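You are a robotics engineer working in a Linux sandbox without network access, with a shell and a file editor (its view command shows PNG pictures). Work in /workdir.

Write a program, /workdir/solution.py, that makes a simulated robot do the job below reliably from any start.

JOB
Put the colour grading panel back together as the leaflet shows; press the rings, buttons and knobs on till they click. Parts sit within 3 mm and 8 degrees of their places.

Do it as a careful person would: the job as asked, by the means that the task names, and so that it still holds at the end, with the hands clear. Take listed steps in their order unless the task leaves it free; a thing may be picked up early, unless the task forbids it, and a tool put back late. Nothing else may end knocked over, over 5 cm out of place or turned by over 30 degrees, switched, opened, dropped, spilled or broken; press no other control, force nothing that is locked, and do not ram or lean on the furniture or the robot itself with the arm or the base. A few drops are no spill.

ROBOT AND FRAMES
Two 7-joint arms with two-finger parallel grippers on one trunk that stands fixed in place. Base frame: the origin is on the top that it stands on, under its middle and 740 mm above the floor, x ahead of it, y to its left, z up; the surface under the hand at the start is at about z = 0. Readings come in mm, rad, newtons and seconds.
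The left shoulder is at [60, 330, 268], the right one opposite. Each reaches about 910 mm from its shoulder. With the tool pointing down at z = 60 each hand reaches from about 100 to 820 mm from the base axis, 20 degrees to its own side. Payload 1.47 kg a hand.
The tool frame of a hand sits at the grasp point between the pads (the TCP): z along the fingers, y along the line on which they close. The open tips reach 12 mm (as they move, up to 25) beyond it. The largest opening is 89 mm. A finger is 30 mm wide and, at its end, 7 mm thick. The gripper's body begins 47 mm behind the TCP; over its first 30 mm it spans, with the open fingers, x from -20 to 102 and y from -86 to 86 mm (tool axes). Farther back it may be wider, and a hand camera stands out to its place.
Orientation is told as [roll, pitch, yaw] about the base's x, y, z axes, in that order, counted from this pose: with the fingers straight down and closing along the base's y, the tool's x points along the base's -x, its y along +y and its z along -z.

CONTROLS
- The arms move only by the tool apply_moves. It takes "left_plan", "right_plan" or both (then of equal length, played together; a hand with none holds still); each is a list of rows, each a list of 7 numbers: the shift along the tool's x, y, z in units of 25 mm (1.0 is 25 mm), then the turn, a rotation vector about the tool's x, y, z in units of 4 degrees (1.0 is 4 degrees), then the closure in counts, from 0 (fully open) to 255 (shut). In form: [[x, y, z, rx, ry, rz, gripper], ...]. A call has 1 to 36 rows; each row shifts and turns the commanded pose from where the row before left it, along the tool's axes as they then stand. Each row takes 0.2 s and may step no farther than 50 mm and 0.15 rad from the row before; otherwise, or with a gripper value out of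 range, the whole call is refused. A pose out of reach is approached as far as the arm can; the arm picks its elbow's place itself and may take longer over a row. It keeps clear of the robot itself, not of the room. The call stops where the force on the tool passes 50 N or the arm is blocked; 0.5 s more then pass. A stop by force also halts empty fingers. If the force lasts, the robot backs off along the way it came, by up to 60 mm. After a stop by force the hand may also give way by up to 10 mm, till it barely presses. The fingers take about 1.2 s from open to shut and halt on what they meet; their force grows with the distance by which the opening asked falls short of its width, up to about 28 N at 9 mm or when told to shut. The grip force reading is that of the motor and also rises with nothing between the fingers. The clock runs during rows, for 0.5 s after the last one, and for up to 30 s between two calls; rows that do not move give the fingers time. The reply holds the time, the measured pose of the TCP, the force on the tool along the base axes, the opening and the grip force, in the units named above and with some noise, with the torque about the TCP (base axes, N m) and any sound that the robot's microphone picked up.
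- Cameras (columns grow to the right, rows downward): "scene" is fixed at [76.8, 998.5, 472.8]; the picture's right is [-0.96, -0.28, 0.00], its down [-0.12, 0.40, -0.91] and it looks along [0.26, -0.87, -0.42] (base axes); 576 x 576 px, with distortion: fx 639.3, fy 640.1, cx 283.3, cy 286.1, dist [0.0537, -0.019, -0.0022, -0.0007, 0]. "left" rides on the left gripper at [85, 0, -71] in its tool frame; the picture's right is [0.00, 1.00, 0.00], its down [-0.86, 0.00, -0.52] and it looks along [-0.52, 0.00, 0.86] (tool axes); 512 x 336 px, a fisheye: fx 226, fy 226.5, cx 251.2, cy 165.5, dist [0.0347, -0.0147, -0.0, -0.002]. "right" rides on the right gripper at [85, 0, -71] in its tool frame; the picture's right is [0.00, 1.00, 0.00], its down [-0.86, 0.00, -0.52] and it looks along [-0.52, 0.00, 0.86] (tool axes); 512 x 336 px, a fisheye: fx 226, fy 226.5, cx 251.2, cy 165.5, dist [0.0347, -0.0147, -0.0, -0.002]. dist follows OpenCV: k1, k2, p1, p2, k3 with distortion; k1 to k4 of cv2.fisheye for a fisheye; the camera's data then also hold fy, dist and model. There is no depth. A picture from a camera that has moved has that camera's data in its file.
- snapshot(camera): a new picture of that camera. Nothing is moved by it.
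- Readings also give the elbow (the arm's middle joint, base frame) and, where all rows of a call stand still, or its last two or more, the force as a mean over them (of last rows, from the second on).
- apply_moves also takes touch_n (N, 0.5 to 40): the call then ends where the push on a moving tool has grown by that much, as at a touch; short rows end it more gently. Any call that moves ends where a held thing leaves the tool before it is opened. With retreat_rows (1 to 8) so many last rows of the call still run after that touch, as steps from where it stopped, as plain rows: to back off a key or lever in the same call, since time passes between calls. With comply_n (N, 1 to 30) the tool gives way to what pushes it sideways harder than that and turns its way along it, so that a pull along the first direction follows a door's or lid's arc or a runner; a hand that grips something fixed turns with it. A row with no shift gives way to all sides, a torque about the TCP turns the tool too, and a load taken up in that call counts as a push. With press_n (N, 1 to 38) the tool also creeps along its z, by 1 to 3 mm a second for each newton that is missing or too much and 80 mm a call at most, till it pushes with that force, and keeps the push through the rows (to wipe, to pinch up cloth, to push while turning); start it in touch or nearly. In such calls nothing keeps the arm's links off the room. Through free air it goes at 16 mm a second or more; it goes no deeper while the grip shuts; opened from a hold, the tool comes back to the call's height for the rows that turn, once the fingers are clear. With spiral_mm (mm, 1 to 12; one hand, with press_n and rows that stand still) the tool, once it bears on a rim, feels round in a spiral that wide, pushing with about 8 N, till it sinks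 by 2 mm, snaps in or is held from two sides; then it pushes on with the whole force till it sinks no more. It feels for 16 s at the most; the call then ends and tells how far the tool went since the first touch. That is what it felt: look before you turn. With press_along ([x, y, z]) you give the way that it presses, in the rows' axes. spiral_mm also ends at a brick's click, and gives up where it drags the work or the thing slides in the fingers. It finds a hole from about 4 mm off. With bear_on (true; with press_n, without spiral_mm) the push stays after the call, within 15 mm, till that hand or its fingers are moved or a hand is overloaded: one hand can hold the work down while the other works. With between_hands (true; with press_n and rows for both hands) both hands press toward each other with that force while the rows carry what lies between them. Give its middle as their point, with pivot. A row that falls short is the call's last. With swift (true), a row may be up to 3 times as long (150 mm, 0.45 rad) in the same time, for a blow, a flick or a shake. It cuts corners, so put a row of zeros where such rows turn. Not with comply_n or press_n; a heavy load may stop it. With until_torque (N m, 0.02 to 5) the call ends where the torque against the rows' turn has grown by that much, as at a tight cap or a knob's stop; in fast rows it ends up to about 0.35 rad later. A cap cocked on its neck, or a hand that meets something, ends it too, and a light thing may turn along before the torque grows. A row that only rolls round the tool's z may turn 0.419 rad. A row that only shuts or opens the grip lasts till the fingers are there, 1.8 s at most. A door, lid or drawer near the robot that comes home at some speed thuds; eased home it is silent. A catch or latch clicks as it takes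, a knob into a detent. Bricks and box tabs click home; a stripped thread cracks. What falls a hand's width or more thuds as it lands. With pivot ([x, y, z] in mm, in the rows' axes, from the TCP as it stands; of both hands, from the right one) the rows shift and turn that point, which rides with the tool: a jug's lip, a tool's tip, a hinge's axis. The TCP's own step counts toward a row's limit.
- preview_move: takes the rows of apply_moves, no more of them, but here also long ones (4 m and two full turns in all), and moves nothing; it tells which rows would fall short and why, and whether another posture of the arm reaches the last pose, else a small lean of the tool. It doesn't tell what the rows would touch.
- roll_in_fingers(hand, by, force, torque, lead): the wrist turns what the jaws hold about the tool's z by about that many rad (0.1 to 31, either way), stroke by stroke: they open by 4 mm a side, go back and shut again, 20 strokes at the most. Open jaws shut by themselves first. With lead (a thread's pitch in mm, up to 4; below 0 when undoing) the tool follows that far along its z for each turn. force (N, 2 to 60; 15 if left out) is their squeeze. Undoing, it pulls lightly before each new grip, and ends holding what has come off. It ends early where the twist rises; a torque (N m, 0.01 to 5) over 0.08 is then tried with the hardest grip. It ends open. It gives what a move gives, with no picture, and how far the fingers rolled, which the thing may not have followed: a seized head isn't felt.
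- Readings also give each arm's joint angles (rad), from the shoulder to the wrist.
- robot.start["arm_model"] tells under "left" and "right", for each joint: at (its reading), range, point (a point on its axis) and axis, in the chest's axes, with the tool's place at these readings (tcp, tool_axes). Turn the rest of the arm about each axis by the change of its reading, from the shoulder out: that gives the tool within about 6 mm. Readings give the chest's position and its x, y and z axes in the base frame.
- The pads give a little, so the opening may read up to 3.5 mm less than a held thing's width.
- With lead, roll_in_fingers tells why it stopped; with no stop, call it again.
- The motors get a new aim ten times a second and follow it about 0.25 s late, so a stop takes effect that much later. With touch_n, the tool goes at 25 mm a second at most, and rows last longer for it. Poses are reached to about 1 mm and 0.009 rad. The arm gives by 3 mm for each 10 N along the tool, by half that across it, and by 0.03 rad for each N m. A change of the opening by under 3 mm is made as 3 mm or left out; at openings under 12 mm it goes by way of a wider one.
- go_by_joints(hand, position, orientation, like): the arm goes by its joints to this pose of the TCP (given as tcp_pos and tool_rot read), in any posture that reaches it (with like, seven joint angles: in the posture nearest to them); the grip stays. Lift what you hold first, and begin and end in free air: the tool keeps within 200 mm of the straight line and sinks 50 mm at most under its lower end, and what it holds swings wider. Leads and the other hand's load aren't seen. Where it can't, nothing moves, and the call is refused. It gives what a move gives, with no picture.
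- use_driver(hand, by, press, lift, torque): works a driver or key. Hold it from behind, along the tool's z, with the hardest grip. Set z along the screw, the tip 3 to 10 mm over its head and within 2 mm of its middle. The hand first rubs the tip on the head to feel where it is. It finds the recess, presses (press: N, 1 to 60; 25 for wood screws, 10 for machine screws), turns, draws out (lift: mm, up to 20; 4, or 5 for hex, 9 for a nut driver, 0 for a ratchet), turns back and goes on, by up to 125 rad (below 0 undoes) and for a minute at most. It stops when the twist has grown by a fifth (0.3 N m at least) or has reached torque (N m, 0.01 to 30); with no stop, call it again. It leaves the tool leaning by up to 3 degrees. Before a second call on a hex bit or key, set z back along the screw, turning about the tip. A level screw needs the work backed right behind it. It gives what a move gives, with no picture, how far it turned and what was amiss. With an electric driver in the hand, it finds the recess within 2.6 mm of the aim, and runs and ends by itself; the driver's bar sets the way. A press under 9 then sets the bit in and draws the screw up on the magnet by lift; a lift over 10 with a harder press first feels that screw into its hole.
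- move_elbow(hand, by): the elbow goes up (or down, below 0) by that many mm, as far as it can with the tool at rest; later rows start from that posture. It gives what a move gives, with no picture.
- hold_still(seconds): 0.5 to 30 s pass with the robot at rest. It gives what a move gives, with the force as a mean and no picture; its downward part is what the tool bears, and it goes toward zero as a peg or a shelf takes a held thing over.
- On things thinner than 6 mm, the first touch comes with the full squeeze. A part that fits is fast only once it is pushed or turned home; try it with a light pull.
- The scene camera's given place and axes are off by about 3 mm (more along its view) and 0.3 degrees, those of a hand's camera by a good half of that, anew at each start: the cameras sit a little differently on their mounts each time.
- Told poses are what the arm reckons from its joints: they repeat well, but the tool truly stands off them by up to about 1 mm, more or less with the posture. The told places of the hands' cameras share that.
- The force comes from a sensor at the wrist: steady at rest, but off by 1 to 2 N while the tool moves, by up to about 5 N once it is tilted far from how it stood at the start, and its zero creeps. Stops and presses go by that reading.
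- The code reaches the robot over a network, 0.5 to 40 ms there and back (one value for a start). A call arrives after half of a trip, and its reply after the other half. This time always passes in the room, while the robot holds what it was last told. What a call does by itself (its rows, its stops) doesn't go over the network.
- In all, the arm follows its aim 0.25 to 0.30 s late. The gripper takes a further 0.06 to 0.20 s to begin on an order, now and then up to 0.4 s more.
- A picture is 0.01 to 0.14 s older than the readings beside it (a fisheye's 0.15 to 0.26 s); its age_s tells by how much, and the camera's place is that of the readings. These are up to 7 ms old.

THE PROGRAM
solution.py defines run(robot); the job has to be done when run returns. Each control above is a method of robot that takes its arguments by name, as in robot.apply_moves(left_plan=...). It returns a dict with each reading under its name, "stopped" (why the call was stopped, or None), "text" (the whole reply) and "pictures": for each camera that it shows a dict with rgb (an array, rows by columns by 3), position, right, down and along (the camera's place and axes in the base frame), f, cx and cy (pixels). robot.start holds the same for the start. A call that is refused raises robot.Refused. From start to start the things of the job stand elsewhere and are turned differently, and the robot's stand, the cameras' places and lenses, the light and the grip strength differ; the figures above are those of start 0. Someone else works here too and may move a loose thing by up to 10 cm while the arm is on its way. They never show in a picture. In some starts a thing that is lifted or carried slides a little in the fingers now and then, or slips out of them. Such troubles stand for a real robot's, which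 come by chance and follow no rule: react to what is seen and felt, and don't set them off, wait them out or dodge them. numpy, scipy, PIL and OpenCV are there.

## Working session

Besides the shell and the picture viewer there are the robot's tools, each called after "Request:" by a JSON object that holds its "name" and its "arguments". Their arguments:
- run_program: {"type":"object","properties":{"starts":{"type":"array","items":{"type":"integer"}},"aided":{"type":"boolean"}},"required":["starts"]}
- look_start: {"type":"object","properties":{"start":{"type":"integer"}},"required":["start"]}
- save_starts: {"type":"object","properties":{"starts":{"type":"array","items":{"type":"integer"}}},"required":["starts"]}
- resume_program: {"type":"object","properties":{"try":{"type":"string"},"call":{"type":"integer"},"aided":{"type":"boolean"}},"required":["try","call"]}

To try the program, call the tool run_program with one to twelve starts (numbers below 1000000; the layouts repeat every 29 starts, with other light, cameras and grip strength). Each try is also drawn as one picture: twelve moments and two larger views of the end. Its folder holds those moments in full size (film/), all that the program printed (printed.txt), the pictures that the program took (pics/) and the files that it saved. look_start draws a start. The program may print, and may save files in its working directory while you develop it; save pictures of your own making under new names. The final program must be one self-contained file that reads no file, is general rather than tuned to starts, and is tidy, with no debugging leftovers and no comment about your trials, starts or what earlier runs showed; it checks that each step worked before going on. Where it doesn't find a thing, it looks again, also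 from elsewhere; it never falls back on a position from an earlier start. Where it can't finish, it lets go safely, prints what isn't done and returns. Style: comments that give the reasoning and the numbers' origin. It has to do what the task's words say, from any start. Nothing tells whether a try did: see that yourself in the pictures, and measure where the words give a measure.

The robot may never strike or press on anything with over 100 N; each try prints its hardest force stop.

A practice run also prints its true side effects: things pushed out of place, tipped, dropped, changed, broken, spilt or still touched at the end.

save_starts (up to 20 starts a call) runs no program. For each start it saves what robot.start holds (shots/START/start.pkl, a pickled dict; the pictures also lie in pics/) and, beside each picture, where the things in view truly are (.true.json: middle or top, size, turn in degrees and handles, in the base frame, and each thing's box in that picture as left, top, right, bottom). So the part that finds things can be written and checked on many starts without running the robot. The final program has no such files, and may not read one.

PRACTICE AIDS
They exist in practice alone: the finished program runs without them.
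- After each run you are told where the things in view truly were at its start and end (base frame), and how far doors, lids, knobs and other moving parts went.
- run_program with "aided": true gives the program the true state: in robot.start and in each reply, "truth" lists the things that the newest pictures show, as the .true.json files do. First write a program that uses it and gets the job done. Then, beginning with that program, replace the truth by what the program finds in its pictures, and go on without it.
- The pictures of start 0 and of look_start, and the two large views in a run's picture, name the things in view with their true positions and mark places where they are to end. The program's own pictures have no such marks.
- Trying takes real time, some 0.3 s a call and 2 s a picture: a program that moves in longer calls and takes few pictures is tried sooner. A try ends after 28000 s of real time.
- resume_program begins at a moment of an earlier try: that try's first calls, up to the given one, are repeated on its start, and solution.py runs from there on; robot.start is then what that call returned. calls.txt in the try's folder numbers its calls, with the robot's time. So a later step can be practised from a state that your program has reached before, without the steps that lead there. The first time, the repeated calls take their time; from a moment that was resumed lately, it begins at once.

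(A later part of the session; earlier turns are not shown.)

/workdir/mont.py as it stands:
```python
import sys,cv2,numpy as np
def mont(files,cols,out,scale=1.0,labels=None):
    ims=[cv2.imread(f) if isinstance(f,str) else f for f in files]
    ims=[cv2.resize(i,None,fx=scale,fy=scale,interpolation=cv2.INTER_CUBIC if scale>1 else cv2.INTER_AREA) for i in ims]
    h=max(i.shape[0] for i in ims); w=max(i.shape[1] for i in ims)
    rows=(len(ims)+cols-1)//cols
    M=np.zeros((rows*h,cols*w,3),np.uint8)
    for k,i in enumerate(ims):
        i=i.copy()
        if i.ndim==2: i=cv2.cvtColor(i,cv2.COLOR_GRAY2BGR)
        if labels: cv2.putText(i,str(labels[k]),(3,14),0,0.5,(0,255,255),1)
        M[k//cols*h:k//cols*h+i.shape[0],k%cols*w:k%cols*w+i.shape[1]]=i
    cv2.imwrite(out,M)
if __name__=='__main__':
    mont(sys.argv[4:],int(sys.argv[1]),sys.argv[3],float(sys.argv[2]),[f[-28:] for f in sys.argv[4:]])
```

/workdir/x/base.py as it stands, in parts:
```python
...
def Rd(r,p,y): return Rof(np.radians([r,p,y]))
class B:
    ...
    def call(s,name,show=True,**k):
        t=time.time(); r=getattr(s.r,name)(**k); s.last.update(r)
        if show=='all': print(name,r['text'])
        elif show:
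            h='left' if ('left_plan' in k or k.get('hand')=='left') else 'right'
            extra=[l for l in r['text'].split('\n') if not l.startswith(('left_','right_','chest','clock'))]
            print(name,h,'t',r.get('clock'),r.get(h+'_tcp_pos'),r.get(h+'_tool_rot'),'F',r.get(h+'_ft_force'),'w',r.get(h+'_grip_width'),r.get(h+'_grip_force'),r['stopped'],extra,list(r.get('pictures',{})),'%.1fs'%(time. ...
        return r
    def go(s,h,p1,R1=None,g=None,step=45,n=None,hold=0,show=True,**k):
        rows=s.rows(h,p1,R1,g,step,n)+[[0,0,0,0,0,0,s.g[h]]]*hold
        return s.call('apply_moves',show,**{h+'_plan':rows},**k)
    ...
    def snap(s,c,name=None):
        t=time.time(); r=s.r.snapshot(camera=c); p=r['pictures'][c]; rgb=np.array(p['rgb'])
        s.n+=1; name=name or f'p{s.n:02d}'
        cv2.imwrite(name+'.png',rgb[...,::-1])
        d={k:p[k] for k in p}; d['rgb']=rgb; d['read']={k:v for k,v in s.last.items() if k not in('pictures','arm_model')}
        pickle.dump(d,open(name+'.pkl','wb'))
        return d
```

Request:
{"name": "run_program", "arguments": {"starts": [0]}}

```text
start 0: the program ran to its end; ended at 25 s after 35 calls; force stops 0; side effects: none; picture: runs/003_start0/film.png
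truly, at the start (base frame, mm): grading panel middle [340.0, 200.0, 33.0], turned -90.0 degrees; teal trackball middle [190.0, 347.0, 32.0], turned -168.0 degrees; white trackball middle [445.0, 445.0, 33.0], turned -90.0 degrees; orange trackball middle [196.0, 252.0, 32.0], turned 94.0 degrees; trackball ring middle [285.0, 518.0, 17.0], turned 96.0 degrees; trackball ring middle [360.0, 445.0, 17.0], turned -90.0 degrees; trackball ring middle [450.0, 535.0, 17.0], turned -90.0 degrees; silver panel knob middle [387.0, -156.0, 19.0], turned -28.0 degrees; silver panel knob middle [523.0, -129.0, 19.0], turned -106.0 degrees; red panel knob middle [540.0, -91.0, 10.0], turned 87.0 degrees; green panel knob middle [167.0, -15.0, 10.0], turned 87.0 degrees; blue panel knob middle [378.0, -99.0, 19.0], turned 26.0 degrees; silver panel knob middle [394.0, -202.0, 19.0], turned -29.0 degrees; white panel button middle [219.0, -53.0, 16.0], turned 98.0 degrees; yellow panel button middle [274.0, -32.0, 16.0], turned 8.0 degrees; red panel button middle [138.0, -194.0, 6.0], turned -82.0 degrees
truly, at the end (base frame, mm): grading panel middle [340.0, 200.0, 33.0], turned -90.0 degrees; teal trackball middle [190.0, 347.0, 32.0], turned -168.0 degrees; white trackball middle [445.0, 445.0, 33.0], turned -90.0 degrees; orange trackball middle [196.0, 252.0, 32.0], turned 94.0 degrees; trackball ring middle [285.0, 518.0, 17.0], turned 96.0 degrees; trackball ring middle [360.0, 445.0, 17.0], turned -90.0 degrees; trackball ring middle [450.0, 535.0, 17.0], turned -90.0 degrees; silver panel knob middle [387.0, -156.0, 19.0], turned -28.0 degrees; silver panel knob middle [523.0, -129.0, 19.0], turned -106.0 degrees; red panel knob middle [540.0, -91.0, 10.0], turned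 87.0 degrees; green panel knob middle [167.0, -15.0, 10.0], turned 87.0 degrees; blue panel knob middle [378.0, -99.0, 19.0], turned 26.0 degrees; silver panel knob middle [394.0, -202.0, 19.0], turned -29.0 degrees; white panel button middle [219.0, -53.0, 16.0], turned 98.0 degrees; yellow panel button middle [274.0, -32.0, 16.0], turned 8.0 degrees; red panel button middle [138.0, -194.0, 6.0], turned -82.0 degrees
 left t 10.9 [329.3, 310.2, 99.8] [0.0, -0.004, 0.0] F [-0.1, 0.6, 0.1] w 88.8 0.1 None ["left joints allow a turn about the tool's z of: [0.873, -6.283]"] [] 1.2s
apply_moves left t 13.2 [400.0, 444.6, 69.1] [0.0, 0.0, 0.0] F [0.1, 0.6, 0.1] w 88.8 0.1 None ["left joints allow a turn about the tool's z of: [0.349, -6.283]"] [] 1.9s
apply_moves right t 15.2 [399.8, -130.6, 70.1] [0.0, 0.002, 0.0] F [-0.1, 0.2, 0.4] w 88.8 0.1 None ["right joints allow a turn about the tool's z of: [5.585, -0.349]"] [] 2.4s
apply_moves right t 16.6 [540.9, -104.5, 59.8] [0.0, 0.004, 0.0] F [0.1, 0.3, -0.1] w 88.8 0.1 None ["right joints allow a turn about the tool's z of: [6.283, -1.047]"] [] 1.4s
apply_moves right t 18.6 [259.6, -30.3, 63.9] [0.0, -0.007, -0.002] F [-0.3, 0.0, 0.1] w 88.8 0.1 None ["right joints allow a turn about the tool's z of: [5.236, -0.873]"] [] 2.4s
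apply_moves right t 19.8 [259.6, -30.3, 63.7] [0.0, -0.006, -0.002] F [-0.2, -0.1, 0.2] w 72.0 0.1 None ["right joints allow a turn about the tool's z of: [5.236, -0.873]"] [] 0.9s
apply_moves right t 21.1 [259.7, -30.3, 63.7] [0.0, -0.006, -0.002] F [-0.2, 0.0, 0.1] w 54.1 0.0 None ["right joints allow a turn about the tool's z of: [5.236, -0.873]"] [] 1.4s
apply_moves right t 22.4 [259.7, -30.3, 63.7] [0.0, -0.006, -0.002] F [-0.1, -0.1, 0.2] w 36.8 0.0 None ["right joints allow a turn about the tool's z of: [5.236, -0.873]"] [] 1.2s
apply_moves right t 23.6 [259.7, -30.3, 63.7] [0.0, -0.006, -0.002] F [-0.1, 0.0, 0.2] w 18.9 0.1 None ["right joints allow a turn about the tool's z of: [5.236, -0.873]"] [] 0.9s
apply_moves right t 24.9 [259.7, -30.3, 63.7] [0.0, -0.006, -0.002] F [-0.1, -0.1, 0.2] w 0.0 22.0 None ["right joints allow a turn about the tool's z of: [5.236, -0.873]"] [] 1.4s
{'stopped': None, 'text': 'right hand would fall short: row 4 (row 4: the arm is stretched; short by 74.0 mm and 0.0 rad; no clear posture reaches the last pose from here)', 'right hand would fall short': 'row 4 (row 4: the arm is stretched; short by 74.0 mm and 0.0 rad; no clear posture reaches the last pose from here)', 'pictures': {}}
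{'stopped': None, 'text': 'right hand would fall short: row 3, 4 (row 3: joint 4 at its end (1 is at the shoulder); short by 22.0 mm and 0.0 rad; no clear posture reaches the last pose from here)', 'right hand would fall short': 'row 3, 4 (row 3: joint 4 at its end (1 is at the shoulder); short by 22.0 mm and 0.0 rad; no clear posture reaches the last pose from here)', 'pictures': {}}
```

```bash
cd /workdir; ls -R runs/003_start0 | head -90; head -40 runs/003_start0/printed.txt | cut -c1-300; head -5 runs/003_start0/calls.txt | cut -c1-200
```

```text
runs/003_start0:
bu1.pkl
bu1.png
calls.txt
film
film.png
g100.pkl
g100.png
g150.pkl
g150.png
g200.pkl
g200.png
g255.pkl
g255.png
g50.pkl
g50.png
kn1.pkl
kn1.png
kn2.pkl
kn2.png
leaf1.pkl
leaf1.png
leaf2.pkl
leaf2.png
leaf3.pkl
leaf3.png
leaf4.pkl
leaf4.png
leaf5.pkl
leaf5.png
pan1.pkl
pan1.png
pan2.pkl
pan2.png
pics
printed.txt
ring.pkl
ring.png
solution.py

runs/003_start0/film:
00_0s.png
01_0s.png
02_6s.png
03_6s.png
04_13s.png
05_13s.png
06_19s.png
07_19s.png
08_24s.png
09_24s.png
10_25s.png
11_25s.png

runs/003_start0/pics:
000_left.json
000_left.png
000_right.json
000_right.png
000_scene.json
000_scene.png
002_left.json
002_left.png
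003_left.json
003_left.png
005_left.json
005_left.png
007_left.json
007_left.png
010_left.json
010_left.png
012_left.json
012_left.png
014_left.json
014_left.png
016_left.json
016_left.png
019_left.json
019_left.png
021_right.json
021_right.png
023_right.json
023_right.png
026_right.json
026_right.png
028_right.json
028_right.png
030_right.json
030_right.png
032_right.json
['Refused', 'start'] /workdir/runs/003_start0
apply_moves clock: 1.6
left_tcp_pos: [449.4, 129.7, 199.7]
left_tool_rot: [0.004, -0.52, -0.005]
left_ft_force: [-0.3, 0.0, 0.4]
left_torque: [-0.03, -0.01, -0.01]
left_grip_width: 88.8
left_grip_force: 0.1
left_joint angles: [0.576, -0.309, -0.047, 2.601, -0.628, 0.468, -2.107]
left_elbow: [29.2, 353.0, 562.8]
right_tcp_pos: [387.9, -52.9, 344.4]
right_tool_rot: [0.0, 0.0, 0.0]
right_ft_force: [0.0, -0.1, 0.0]
right_torque: [0.01, 0.0, 0.0]
right_grip_width: 88.8
right_grip_force: 0.1
right_joint angles: [0.646, -0.168, 0.051, 1.887, 0.009, 1.421, -2.447]
right_elbow: [61.1, -326.1, 565.9]
left joints allow a turn about the tool's z of: [1.047, -6.283]
chest position: [-0.1, 0.2, 267.9]
chest axes: [[1.0, 0.0, 0.0], [0.0, 1.0, 0.0], [0.0, 0.0, 1.0]]
dict_keys(['stopped', 'text', 'clock', 'left_tcp_pos', 'left_tool_rot', 'left_ft_force', 'left_torque', 'left_grip_width', 'left_grip_force', 'left_joint angles', 'left_elbow', 'right_tcp_pos', 'right_tool_rot', 'right_ft_force', 'right_torque', 'right_grip_width', 'right_grip_force', 'right_joint a
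taken
apply_moves left t 2.8 [521.4, 110.3, 130.2] [-0.005, -0.522, 0.009] F [0.3, 0.5, 0.2] w 88.8 0.0 None ["left joints allow a turn about the tool's z of: [1.222, -4.887]"] [] 1.0s
apply_moves left t 4.0 [558.5, 109.5, 240.1] [-0.002, -0.525, -0.005] F [0.2, 0.1, 0.5] w 88.8 0.0 None ["left joints allow a turn about the tool's z of: [0.698, -5.236]"] [] 1.0s
apply_moves left t 6.2 [560.4, 268.9, 240.4] [0.002, -0.527, -0.002] F [0.2, 0.1, 0.2] w 88.8 0.1 None ["left joints allow a turn about the tool's z of: [0.349, -6.283]"] [] 1.8s
apply_moves left t 8.2 [519.8, 271.6, 130.6] [0.002, -0.523, 0.0] F [0.6, 0.5, 0.3] w 88.8 0.0 None ["left joints allow a turn about the tool's z of: [0.524, -6.283]"] [] 1.5s
apply_moves left t 9.8 [420.2, 279.1, 99.9] [-0.001, 0.0, 0.0] F [-0.4, 0.8, 0.1] w 88.8 0.1 None ["left joints allow a turn about the tool's z of: [0.175, -6.109]"] [] 1.8s
apply_moves left t 10.9 [329.3, 310.2, 99.8] [0.0, -0.004, 0.0] F [-0.1, 0.6, 0.1] w 88.8 0.1 None ["left joints allow a turn about the tool's z of: [0.873, -6.283]"] [] 1.2s
apply_moves left t 13.2 [400.0, 444.6, 69.1] [0.0, 0.0, 0.0] F [0.1, 0.6, 0.1] w 88.8 0.1 None ["left joints allow a turn about the tool's z of: [0.349, -6.283]"] [] 1.9s
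apply_moves right t 15.2 [399.8, -130.6, 70.1] [0.0, 0.002, 0.0] F [-0.1, 0.2, 0.4] w 88.8 0.1 None ["right joints allow a turn about the tool's z of: [5.585, -0.349]"] [] 2.4s
apply_moves right t 16.6 [540.9, -104.5, 59.8] [0.0, 0.004, 0.0] F [0.1, 0.3, -0.1] w 88.8 0.1 None ["right joints allow a turn about the tool's z of: [6.283, -1.047]"] [] 1.4s
apply_moves right t 18.6 [259.6, -30.3, 63.9] [0.0, -0.007, -0.002] F [-0.3, 0.0, 0.1] w 88.8 0.1 None ["right joints allow a turn about the tool's z of: [5.236, -0.873]"] [] 2.4s
apply_moves right t 19.8 [259.6, -30.3, 63.7] [0.0, -0.006, -0.002] F [-0.2, -0.1, 0.2] w 72.0 0.1 None ["right joints allow a turn about the tool's z of: [5.236, -0.873]"] [] 0.9s
apply_moves right t 21.1 [259.7, -30.3, 63.7] [0.0, -0.006, -0.002] F [-0.2, 0.0, 0.1] w 54.1 0.0 None ["right joints allow a turn about the tool's z of: [5.236, -0.873]"] [] 1.4s
apply_moves right t 22.4 [259.7, -30.3, 63.7] [0.0, -0.006, -0.002] F [-0.1, -0.1, 0.2] w 36.8 0.0 None ["right joints allow a turn about the tool's z of: [5.236, -0.873]"] [] 1.2s
apply_moves right t 23.6 [259.7, -30.3, 63.7] [0.0, -0.006, -0.002] F [-0.1, 0.0, 0.2] w 18.9 0.1 None ["right joints allow a turn about the tool's z of: [5.236, -0.873]"] [] 0.9s
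apply_moves right t 24.9 [259.7, -30.3, 63.7] [0.0, -0.006, -0.002] F [-0.1, -0.1, 0.2] w 0.0 22.0 None ["right joints allow a turn about the tool's z of: [5.236, -0.873]"] [] 1.4s
{'stopped': None, 'text': 'right hand would fall short: row 4 (row 4: the arm is stretched; short by 74.0 mm and 0.0 rad; no clear posture reaches the last pose from here)', 'right hand would fall short': 'row 4 (row 4: the arm is stretched; short by 74.0 mm and 0.0 rad; no clear posture reaches the
{'stopped': None, 'text': 'right hand would fall short: row 3, 4 (row 3: joint 4 at its end (1 is at the shoulder); short by 22.0 mm and 0.0 rad; no clear posture reaches the last pose from here)', 'right hand would fall short': 'row 3, 4 (row 3: joint 4 at its end (1 is at the shoulder); short by 2
1 1.6 s apply_moves
2 1.6 s snapshot
3 1.6 s snapshot
4 2.8 s apply_moves
5 2.8 s snapshot
```

```bash
cd /workdir/runs/003_start0; python3 -c "
import sys; sys.path.insert(0,'/workdir')
from mont import *
mont([cv2.imread(f'leaf{i}.png')[::-1,::-1] for i in (2,3,4,5)],2,'/workdir/v/a.png',1.9)
mont([cv2.imread(f'{i}.png') for i in ('pan1','pan2','ring','kn1','kn2','bu1')],2,'/workdir/v/b.png',1.9)
mont([cv2.imread(f'g{i}.png') for i in (50,150,200,255)],2,'/workdir/v/c.png',1)
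"
```

```text
(no output)
```

View /workdir/v/a.png

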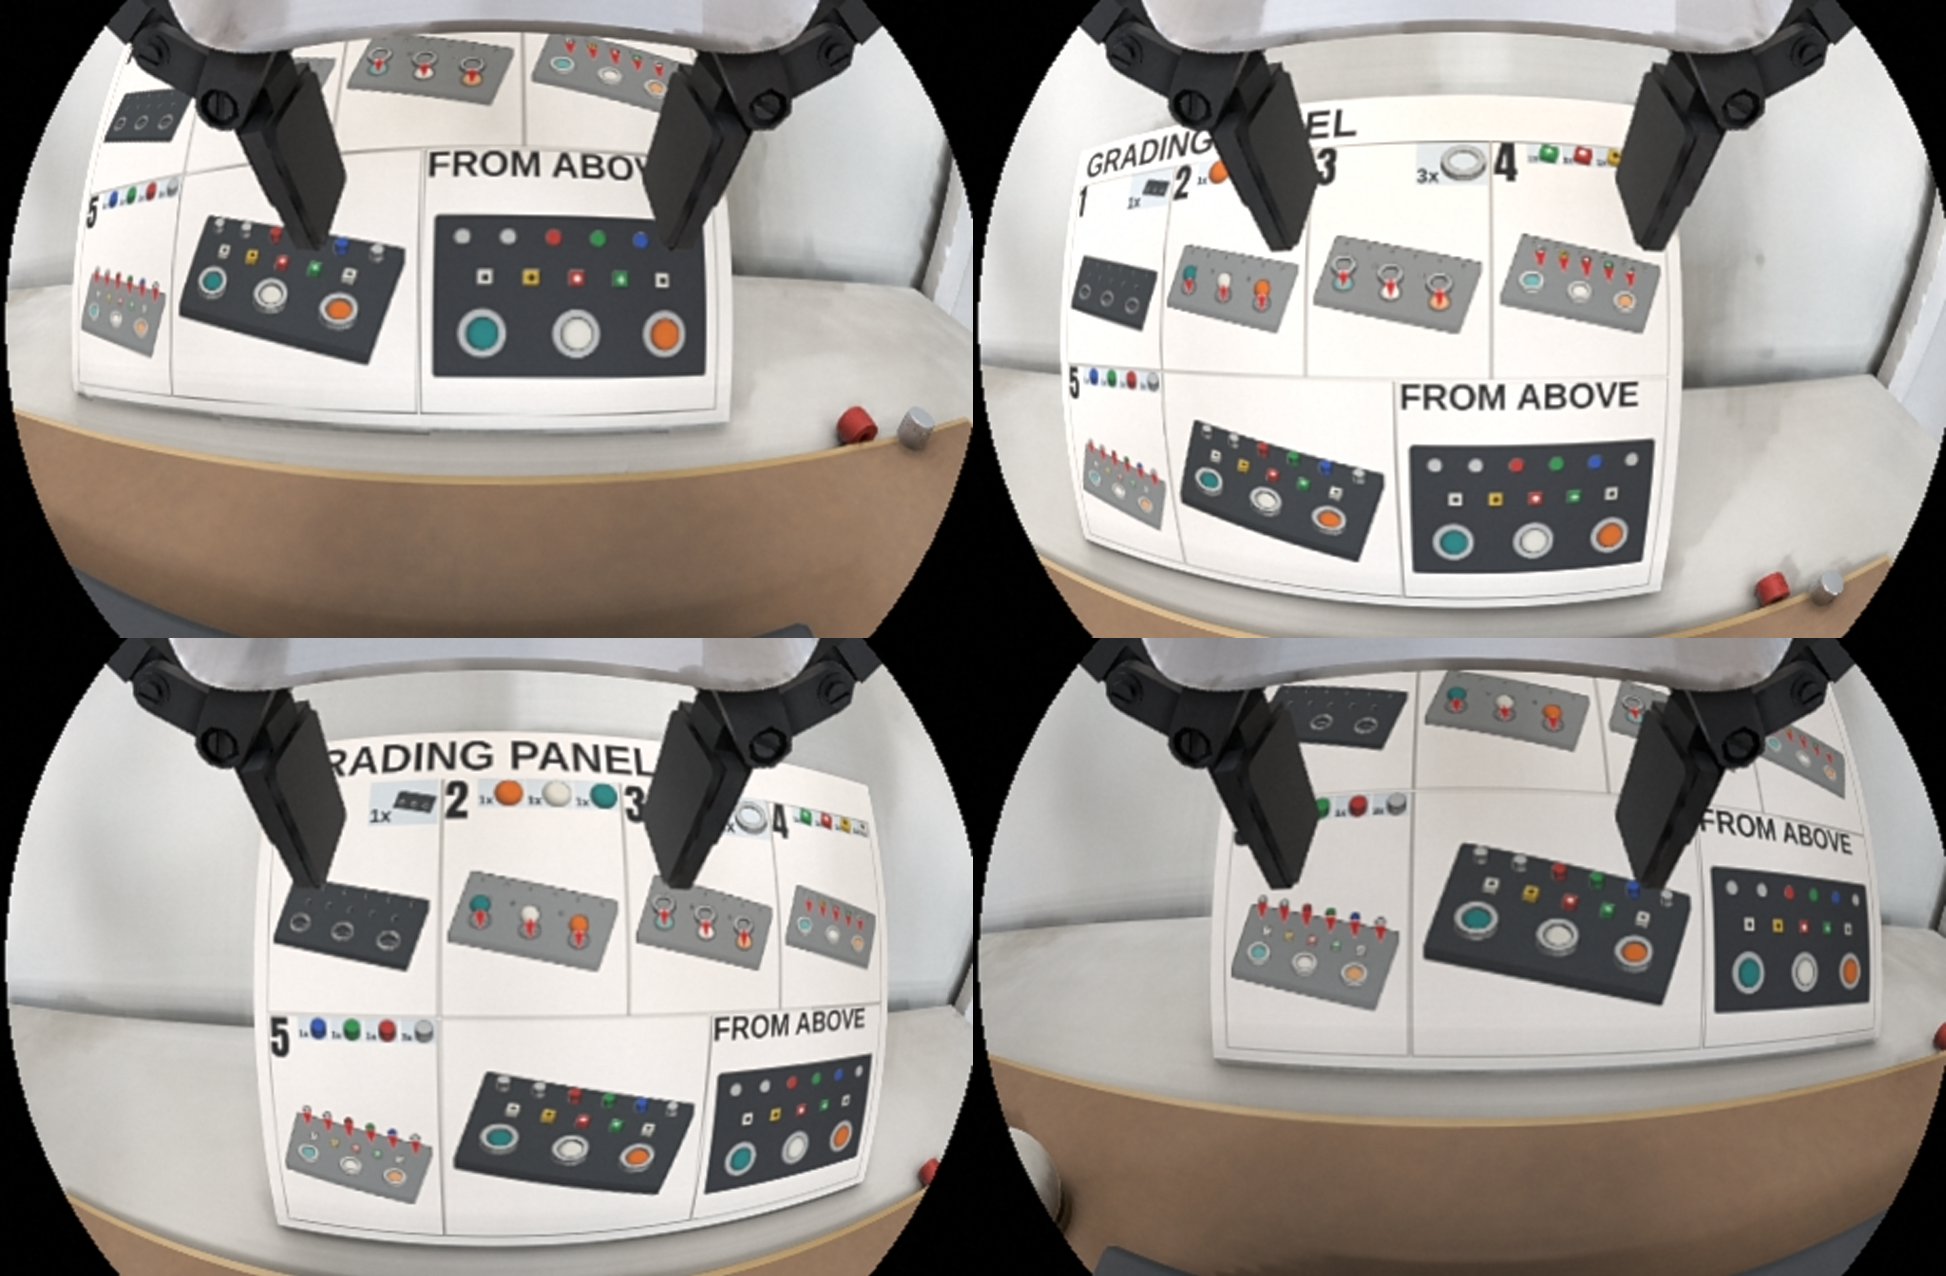

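View /workdir/v/b.png

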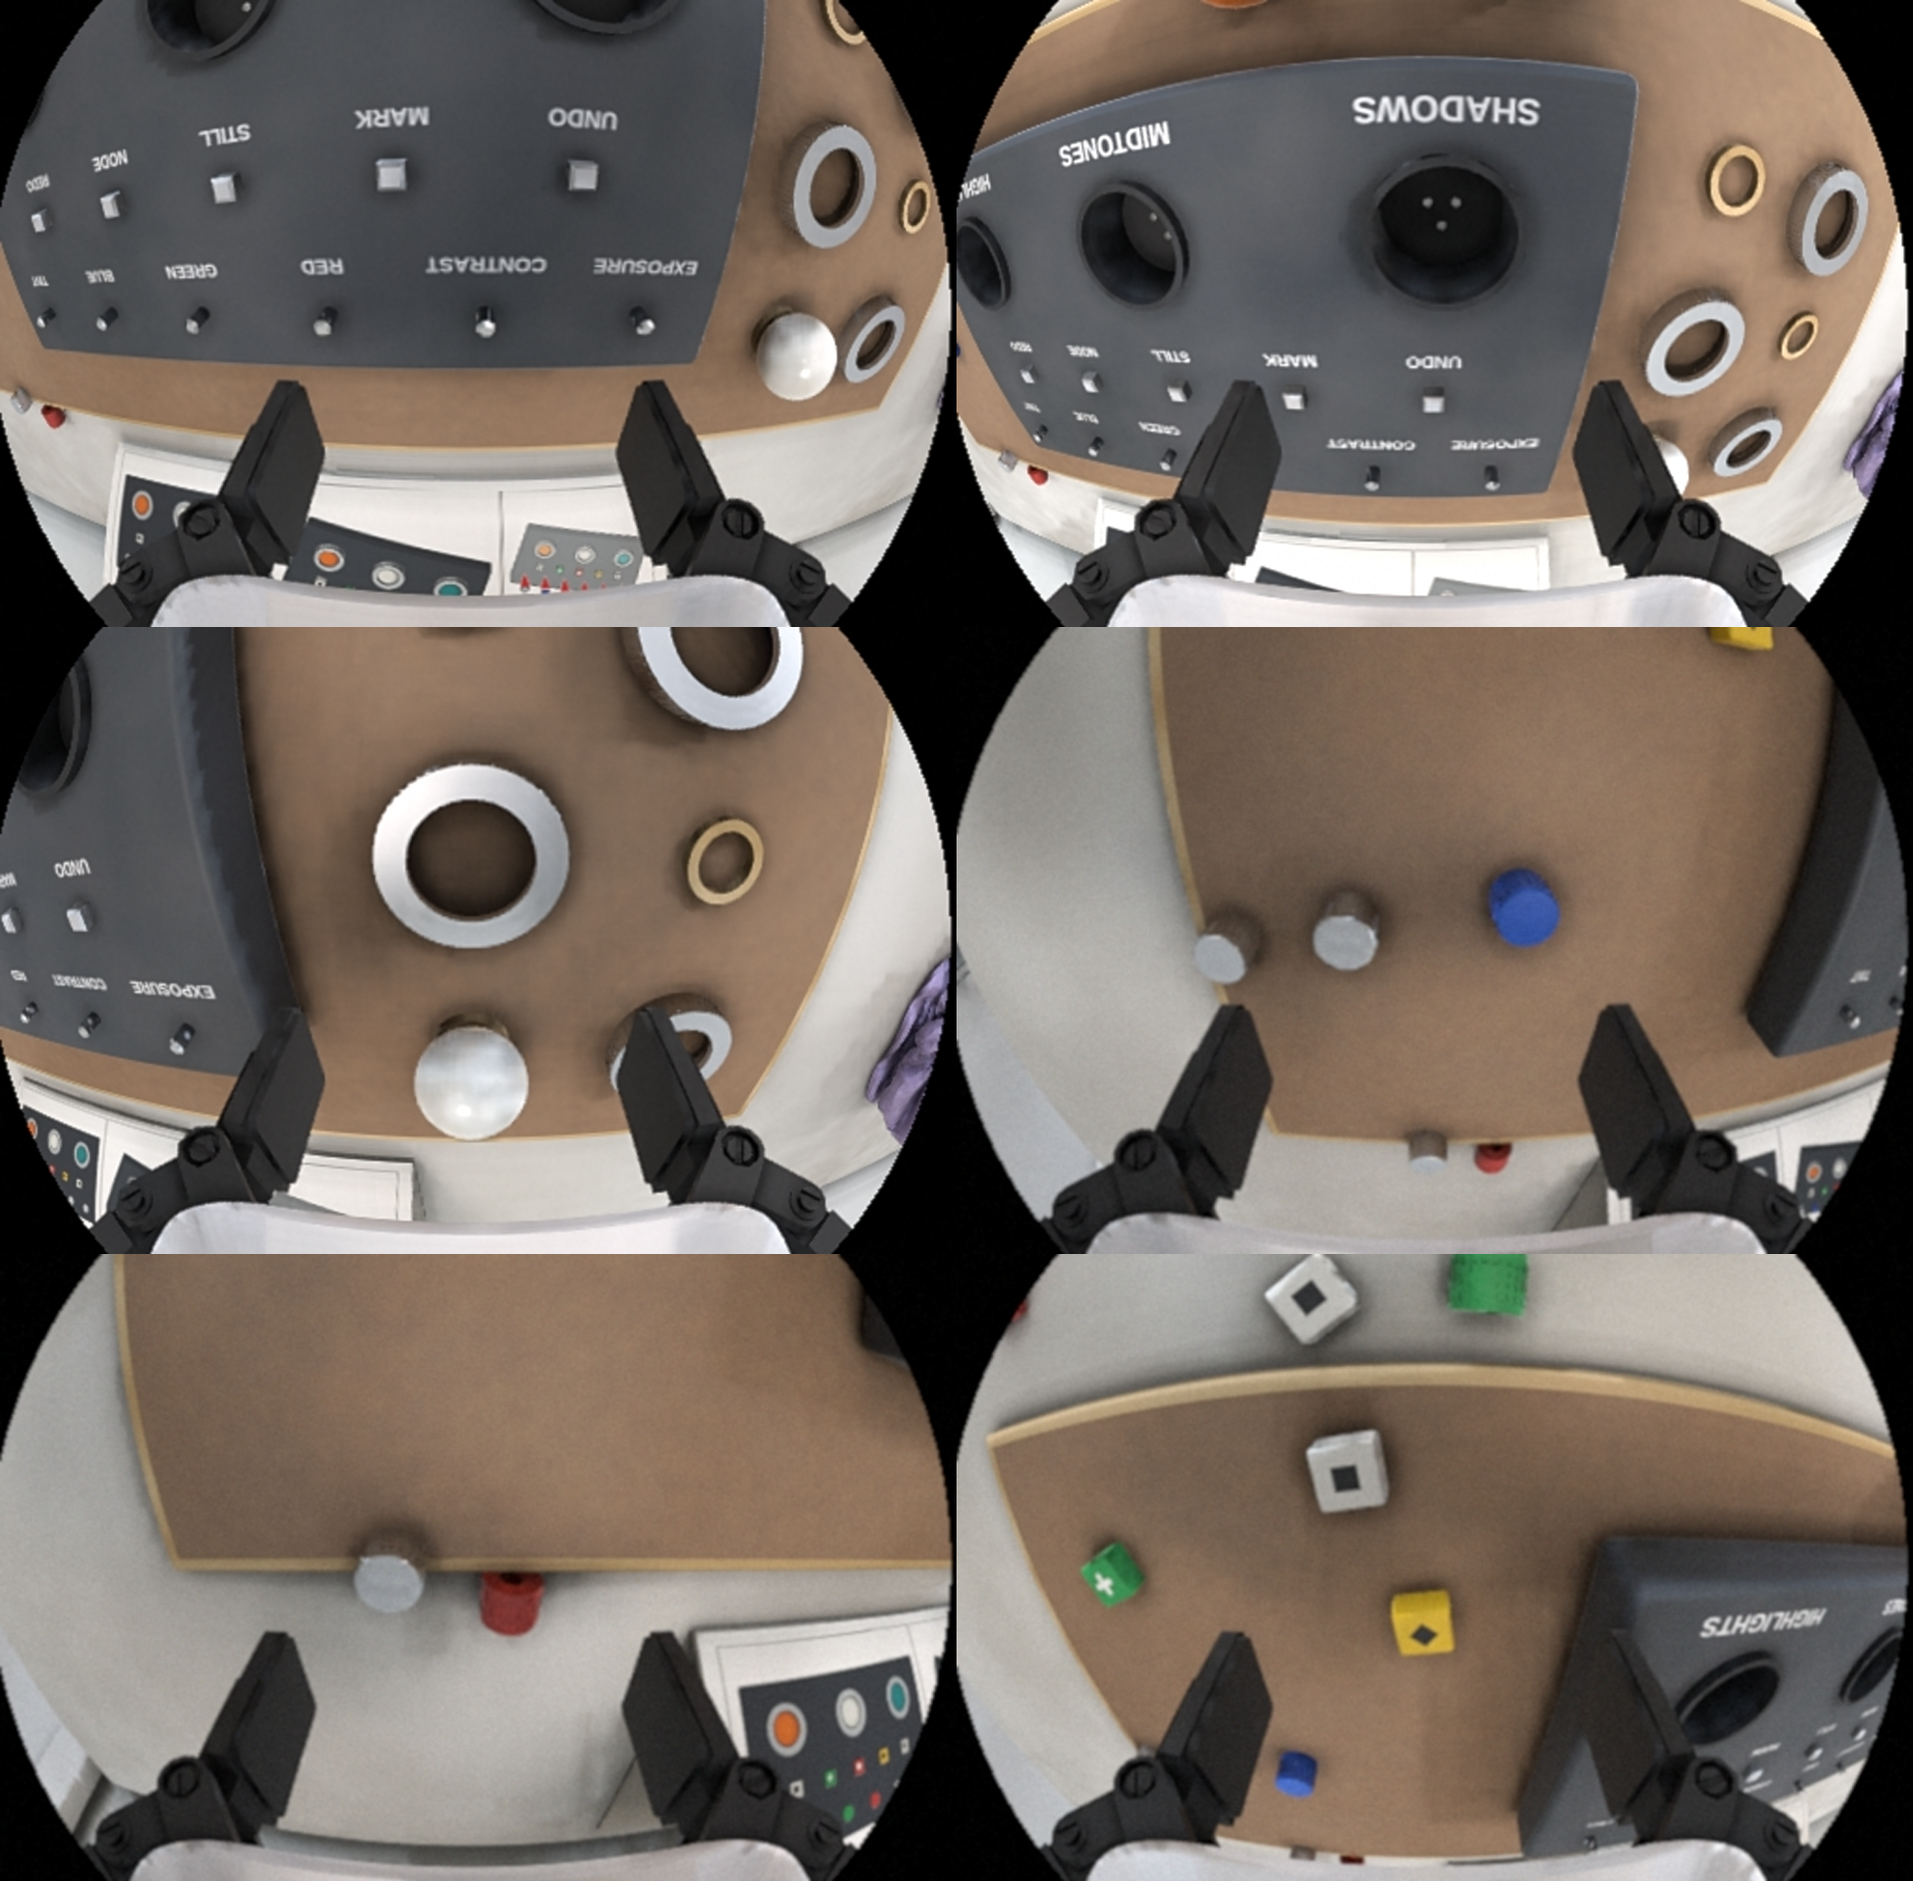

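View /workdir/v/c.png

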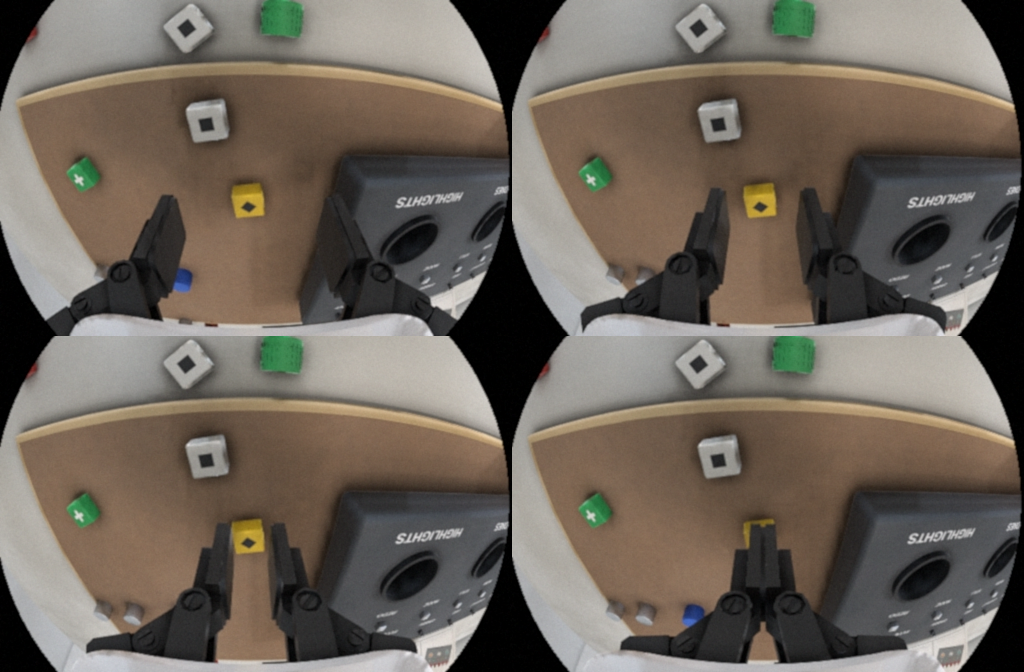

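```bash
cd /workdir; cat > x/cam.py <<'E'
import numpy as np, cv2, pickle
class Cam:
    def __init__(s,p):
        s.rgb=np.asarray(p['rgb']); s.pos=np.array(p['position'],float)
        M=np.array([p['right'],p['down'],p['along']],float); u,_,vt=np.linalg.svd(M); s.M=u@vt
        s.f=np.array([p['f'],p.get('fy',p['f'])]); s.c=np.array([p['cx'],p['cy']]); s.k=np.array(p.get('dist',[0]*5)); s.fish=p.get('model')=='fisheye'
        s.read=p.get('read')
    def proj(s,P):
        q=(np.asarray(P,float)-s.pos)@s.M.T; k=s.k
        if s.fish:
            r=np.hypot(q[...,0],q[...,1])+1e-9; t=np.arctan2(r,q[...,2]); t2=t*t
            d=t*(1+t2*(k[0]+t2*(k[1]+t2*(k[2]+t2*k[3]))))
            return q[...,:2]*(d/r)[...,None]*s.f+s.c
        x,y=q[...,0]/q[...,2],q[...,1]/q[...,2]; r2=x*x+y*y; g=1+r2*(k[0]+r2*(k[1]+r2*k[4]))
        return np.stack([x*g+2*k[2]*x*y+k[3]*(r2+2*x*x),y*g+k[2]*(r2+2*y*y)+2*k[3]*x*y],-1)*s.f+s.c
    def ray(s,uv):
        m=(np.asarray(uv,float)-s.c)/s.f; k=s.k
        if s.fish:
            d=np.linalg.norm(m,axis=-1)+1e-9; t=d.copy()
            for _ in range(10):
                t2=t*t; t=d/(1+t2*(k[0]+t2*(k[1]+t2*(k[2]+t2*k[3]))))
            q=np.concatenate([m*(np.sin(t)/d)[...,None],np.cos(t)[...,None]],-1)
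        else:
            q=cv2.undistortPoints(m.reshape(-1,1,2),np.eye(3),k).reshape(m.shape); q=np.concatenate([q,np.ones(q.shape[:-1]+(1,))],-1); q/=np.linalg.norm(q,axis=-1,keepdims=True)
        return q@s.M
    def hit(s,uv,z):
        r=s.ray(uv); return s.pos+r*((z-s.pos[2])/r[...,2])[...,None]
    def sample(s,P):
        uv=s.proj(P).astype(np.float32); return cv2.remap(s.rgb,uv[...,0],uv[...,1],cv2.INTER_CUBIC)
    def top(s,x0,x1,y0,y1,z,res):
        X,Y=np.meshgrid(np.arange(x1,x0,-res),np.arange(y1,y0,-res),indexing='ij')
        return s.sample(np.stack([X,Y,np.full_like(X,z)],-1))
def load(f): return Cam(pickle.load(open(f,'rb')))
def start(s): return {k:Cam(v) for k,v in pickle.load(open(f'/workdir/shots/{s}/start.pkl','rb'))['pictures'].items()}
def tri(cs,uvs):
    A=np.zeros((3,3)); b=np.zeros(3)
    for c,uv in zip(cs,uvs):
        r=c.ray(np.array(uv,float)); P=np.eye(3)-np.outer(r,r); A+=P; b+=P@c.pos
    return np.linalg.solve(A,b)
E
cat > x/e2.py <<'E'
def run(robot):
    b=B(robot)
    b.go('right',[388,-300,344],show=False)
    k=0
    for p,yaw in [([370,200,170],0),([330,310,110],0),([330,200,110],0),([330,90,110],0),([420,310,100],0),([420,200,100],0),([420,90,100],0),
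        ([380,140,110],-60),([350,200,110],-120),([300,140,100],-175),([300,260,100],-175),([360,260,100],-175),([360,140,100],-175),([350,200,110],-90)]:
        b.go('left',p,Rd(0,0,-yaw),hold=3); k+=1; b.snap('left',f'c{k:02d}')
    # small steps: relative to the measured or to the commanded pose?
    for i in range(4): b.call('apply_moves',left_plan=[[0,0,0,0,0,0,0]])
    for i in range(6): b.call('apply_moves',left_plan=[[0.3/25,0,0,0,0,0,0]])
    for i in range(3): b.call('apply_moves',left_plan=[[-1/25,0,0,0,0,0,0]])
    for i in range(3): b.call('apply_moves',left_plan=[[0,2/25,0,0,0,0,0]]+[[0]*7]*3)
    # tip heights on the panel, the mat and the table
    b.go('left',[330,255,110],Rd(0,0,0),hold=1)
    for g in (0,100,150,200,255):
        b.go('left',[325,255,85],Rd(0,0,0),g=g,hold=6,show=False)
        b.go('left',[325,255,50],step=1.0,touch_n=3)
    b.go('left',[325,255,110]); b.go('left',[480,300,110]); b.go('left',[480,300,50]); b.go('left',[480,300,25],step=1,touch_n=3)
    b.go('left',[480,300,110])
E
cat x/base.py x/e2.py > solution.py
```

```text
(no output)
```

Request:
{"name": "run_program", "arguments": {"starts": [0]}}

```text
start 0: the program ran to its end; ended at 92 s after 61 calls; force stops 0; side effects: none; picture: runs/004_start0/film.png
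truly, at the start (base frame, mm): grading panel middle [340.0, 200.0, 33.0], turned -90.0 degrees; teal trackball middle [190.0, 347.0, 32.0], turned -168.0 degrees; white trackball middle [445.0, 445.0, 33.0], turned -90.0 degrees; orange trackball middle [196.0, 252.0, 32.0], turned 94.0 degrees; trackball ring middle [285.0, 518.0, 17.0], turned 96.0 degrees; trackball ring middle [360.0, 445.0, 17.0], turned -90.0 degrees; trackball ring middle [450.0, 535.0, 17.0], turned -90.0 degrees; silver panel knob middle [387.0, -156.0, 19.0], turned -28.0 degrees; silver panel knob middle [523.0, -129.0, 19.0], turned -106.0 degrees; red panel knob middle [540.0, -91.0, 10.0], turned 87.0 degrees; green panel knob middle [167.0, -15.0, 10.0], turned 87.0 degrees; blue panel knob middle [378.0, -99.0, 19.0], turned 26.0 degrees; silver panel knob middle [394.0, -202.0, 19.0], turned -29.0 degrees; white panel button middle [219.0, -53.0, 16.0], turned 98.0 degrees; yellow panel button middle [274.0, -32.0, 16.0], turned 8.0 degrees; red panel button middle [138.0, -194.0, 6.0], turned -82.0 degrees
truly, at the end (base frame, mm): grading panel middle [340.0, 200.0, 33.0], turned -90.0 degrees; teal trackball middle [190.0, 347.0, 32.0], turned -168.0 degrees; white trackball middle [445.0, 445.0, 33.0], turned -90.0 degrees; orange trackball middle [196.0, 252.0, 32.0], turned 94.0 degrees; trackball ring middle [285.0, 518.0, 17.0], turned 96.0 degrees; trackball ring middle [360.0, 445.0, 17.0], turned -90.0 degrees; trackball ring middle [450.0, 535.0, 17.0], turned -90.0 degrees; silver panel knob middle [387.0, -156.0, 19.0], turned -28.0 degrees; silver panel knob middle [523.0, -129.0, 19.0], turned -106.0 degrees; red panel knob middle [540.0, -91.0, 10.0], turned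 87.0 degrees; green panel knob middle [167.0, -15.0, 10.0], turned 87.0 degrees; blue panel knob middle [378.0, -99.0, 19.0], turned 26.0 degrees; silver panel knob middle [394.0, -202.0, 19.0], turned -29.0 degrees; white panel button middle [219.0, -53.0, 16.0], turned 98.0 degrees; yellow panel button middle [274.0, -32.0, 16.0], turned 8.0 degrees; red panel button middle [138.0, -194.0, 6.0], turned -82.0 degrees
he row's line, as far along as the tool got ["left joints allow a turn about the tool's z of: [1.047, -6.283]", "stopped in row 19 (left hand): the force on the tool changed by as much as was asked; the commanded pose now lies on the row's line, as far along as the tool got"] [] 4.5s
apply_moves left t 76.7 [324.9, 255.1, 69.2] [0.004, 0.002, -0.005] F [0.0, 0.9, 0.8] w 18.9 0.1 stopped in row 18 (left hand): the force on the tool changed by as much as was asked; the commanded pose now lies on the row's line, as far along as the tool got ["left joints allow a turn about the tool's z of: [1.047, -6.283]", "stopped in row 18 (left hand): the force on the tool changed by as much as was asked; the commanded pose now lies on the row's line, as far along as the tool got"] [] 4.4s
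apply_moves left t 83.1 [325.1, 254.9, 68.3] [-0.005, 0.0, 0.003] F [0.1, 0.4, 0.5] w 0.0 22.5 stopped in row 19 (left hand): the force on the tool changed by as much as was asked; the commanded pose now lies on the row's line, as far along as the tool got ["left joints allow a turn about the tool's z of: [1.047, -6.283]", "stopped in row 19 (left hand): the force on the tool changed by as much as was asked; the commanded pose now lies on the row's line, as far along as the tool got"] [] 4.7s
apply_moves left t 83.8 [324.9, 255.7, 110.4] [-0.007, -0.004, 0.004] F [0.0, 1.0, 0.2] w 0.0 22.4 None ["left joints allow a turn about the tool's z of: [1.047, -6.283]"] [] 1.7s
apply_moves left t 86.0 [479.9, 299.8, 109.0] [-0.005, 0.002, 0.004] F [0.0, 1.0, -0.1] w 0.0 22.8 None ["left joints allow a turn about the tool's z of: [0.698, -6.109]"] [] 1.7s
apply_moves left t 86.9 [479.9, 299.7, 49.6] [-0.005, 0.002, 0.004] F [0.2, 0.3, 0.0] w 0.0 22.7 None ["left joints allow a turn about the tool's z of: [0.698, -6.109]"] [] 0.8s
apply_moves left t 91.1 [480.0, 299.7, 34.3] [-0.005, 0.0, 0.004] F [-0.2, 0.6, 0.3] w 0.0 22.5 stopped in row 18 (left hand): the force on the tool changed by as much as was asked; the commanded pose now lies on the row's line, as far along as the tool got ["left joints allow a turn about the tool's z of: [0.698, -6.109]", "stopped in row 18 (left hand): the force on the tool changed by as much as was asked; the commanded pose now lies on the row's line, as far along as the tool got"] [] 3.7s
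apply_moves left t 92.0 [479.4, 299.8, 110.4] [-0.005, -0.003, 0.003] F [0.3, 0.7, 0.0] w 0.0 22.5 None ["left joints allow a turn about the tool's z of: [0.698, -6.109]"] [] 2.3s
```

```bash
cd /workdir; sed -i "s/not l.startswith(('left_','right_','chest','clock'))/not l.startswith(('left_','right_','chest','clock','left joints','right joints'))/; s/,r\['stopped'\],extra,list(r.get('pictures',{})),/,[e[:150] for e in extra],/" x/base.py; cut -c1-125 runs/004_start0/printed.txt | tail -32 | cut -c17-
python3 -c "
import sys; sys.path.insert(0,'x')
from cam import *; from mont import *
ims=[load(f'runs/004_start0/c{i:02d}.pkl').top(230,450,15,385,44,0.4)[...,::-1] for i in (1,3,6,11)]
mont(ims,2,'v/a.png',1)
"
```

```text
 t 24.2 [300.2, 139.8, 99.8] [-0.005, -0.005, 3.057] F [-0.3, 0.6, 0.0] w 88.8 0.1 None ["left joints allow a
 t 26.0 [300.1, 260.4, 99.8] [0.002, 0.0, 3.056] F [-0.1, 0.5, 0.3] w 88.8 0.0 None ["left joints allow a tur
 t 27.6 [360.2, 259.7, 99.7] [0.0, 0.003, 3.047] F [-0.2, 0.6, 0.2] w 88.8 0.0 None ["left joints allow a tur
 t 29.4 [360.4, 140.0, 100.2] [-0.002, 0.003, 3.056] F [-0.2, 1.0, 0.4] w 88.8 0.0 None ["left joints allow a
 t 32.8 [349.7, 199.8, 110.2] [0.0, -0.003, 1.571] F [0.0, 0.6, 0.3] w 88.8 0.1 None ["left joints allow a tu
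 t 33.6 [349.7, 199.8, 110.2] [0.0, -0.002, 1.571] F [-0.1, 0.6, 0.4] w 88.8 0.1 None ["left joints allow a t
 t 34.4 [349.7, 199.8, 110.2] [0.0, -0.002, 1.571] F [0.0, 0.6, 0.4] w 88.8 0.1 None ["left joints allow a tu
 t 35.1 [349.7, 199.8, 110.2] [0.0, -0.002, 1.571] F [0.0, 0.6, 0.3] w 88.8 0.1 None ["left joints allow a tu
 t 35.9 [349.7, 199.8, 110.2] [0.0, -0.002, 1.571] F [0.0, 0.6, 0.3] w 88.8 0.0 None ["left joints allow a tu
 t 36.6 [349.7, 199.8, 110.2] [0.0, -0.002, 1.571] F [0.1, 0.5, 0.3] w 88.8 0.1 None ["left joints allow a tu
 t 37.4 [349.7, 199.8, 110.2] [0.0, -0.002, 1.571] F [0.0, 0.7, 0.3] w 88.8 0.0 None ["left joints allow a tu
 t 38.2 [350.1, 198.9, 110.0] [0.0, -0.003, 1.571] F [-0.1, 0.7, 0.3] w 88.8 0.1 None ["left joints allow a t
 t 38.9 [350.1, 199.0, 110.0] [0.0, -0.002, 1.571] F [0.0, 0.7, 0.3] w 88.8 0.0 None ["left joints allow a tu
 t 39.7 [350.1, 199.0, 110.0] [0.0, -0.002, 1.571] F [-0.1, 0.6, 0.3] w 88.8 0.2 None ["left joints allow a t
 t 40.5 [350.3, 197.9, 110.0] [0.0, -0.003, 1.571] F [0.1, 0.6, 0.4] w 88.8 0.1 None ["left joints allow a tu
 t 41.2 [350.1, 198.9, 110.0] [0.0, -0.002, 1.571] F [0.2, 0.5, 0.2] w 88.8 0.0 None ["left joints allow a tu
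 t 42.0 [349.7, 200.1, 110.0] [0.0, -0.002, 1.571] F [-0.3, 0.8, 0.0] w 88.8 0.0 None ["left joints allow a t
 t 42.8 [350.3, 201.3, 110.0] [0.0, -0.002, 1.571] F [-0.4, 0.7, 0.2] w 88.8 0.0 None ["left joints allow a t
 t 44.1 [348.3, 201.6, 109.6] [0.0, -0.002, 1.571] F [-0.2, 0.6, 0.0] w 88.8 0.1 None ["left joints allow a t
 t 45.5 [346.3, 201.2, 110.0] [0.0, -0.002, 1.571] F [-0.2, 0.7, 0.0] w 88.8 0.1 None ["left joints allow a t
 t 46.8 [344.2, 201.4, 110.0] [0.0, -0.003, 1.571] F [0.2, 0.8, 0.1] w 88.8 0.1 None ["left joints allow a tu
 t 50.0 [329.6, 255.2, 109.8] [-0.005, 0.001, 0.002] F [0.1, 0.9, -0.3] w 88.8 0.1 None ["left joints allow a
 t 57.8 [325.2, 254.4, 61.4] [-0.004, 0.001, 0.003] F [-0.2, 0.6, 0.5] w 88.8 0.0 stopped in row 26 (left han
 t 64.4 [324.7, 255.5, 66.2] [0.004, 0.005, -0.005] F [-0.7, 1.0, 0.9] w 54.1 0.1 stopped in row 21 (left han
 t 70.6 [325.5, 254.8, 68.4] [0.0, -0.005, 0.004] F [-0.2, 0.6, 0.3] w 36.8 0.1 stopped in row 19 (left hand)
 t 76.7 [324.9, 255.1, 69.2] [0.004, 0.002, -0.005] F [0.0, 0.9, 0.8] w 18.9 0.1 stopped in row 18 (left hand
 t 83.1 [325.1, 254.9, 68.3] [-0.005, 0.0, 0.003] F [0.1, 0.4, 0.5] w 0.0 22.5 stopped in row 19 (left hand):
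 t 83.8 [324.9, 255.7, 110.4] [-0.007, -0.004, 0.004] F [0.0, 1.0, 0.2] w 0.0 22.4 None ["left joints allow a
 t 86.0 [479.9, 299.8, 109.0] [-0.005, 0.002, 0.004] F [0.0, 1.0, -0.1] w 0.0 22.8 None ["left joints allow a
 t 86.9 [479.9, 299.7, 49.6] [-0.005, 0.002, 0.004] F [0.2, 0.3, 0.0] w 0.0 22.7 None ["left joints allow a t
 t 91.1 [480.0, 299.7, 34.3] [-0.005, 0.0, 0.004] F [-0.2, 0.6, 0.3] w 0.0 22.5 stopped in row 18 (left hand)
 t 92.0 [479.4, 299.8, 110.4] [-0.005, -0.003, 0.003] F [0.3, 0.7, 0.0] w 0.0 22.5 None ["left joints allow a
```

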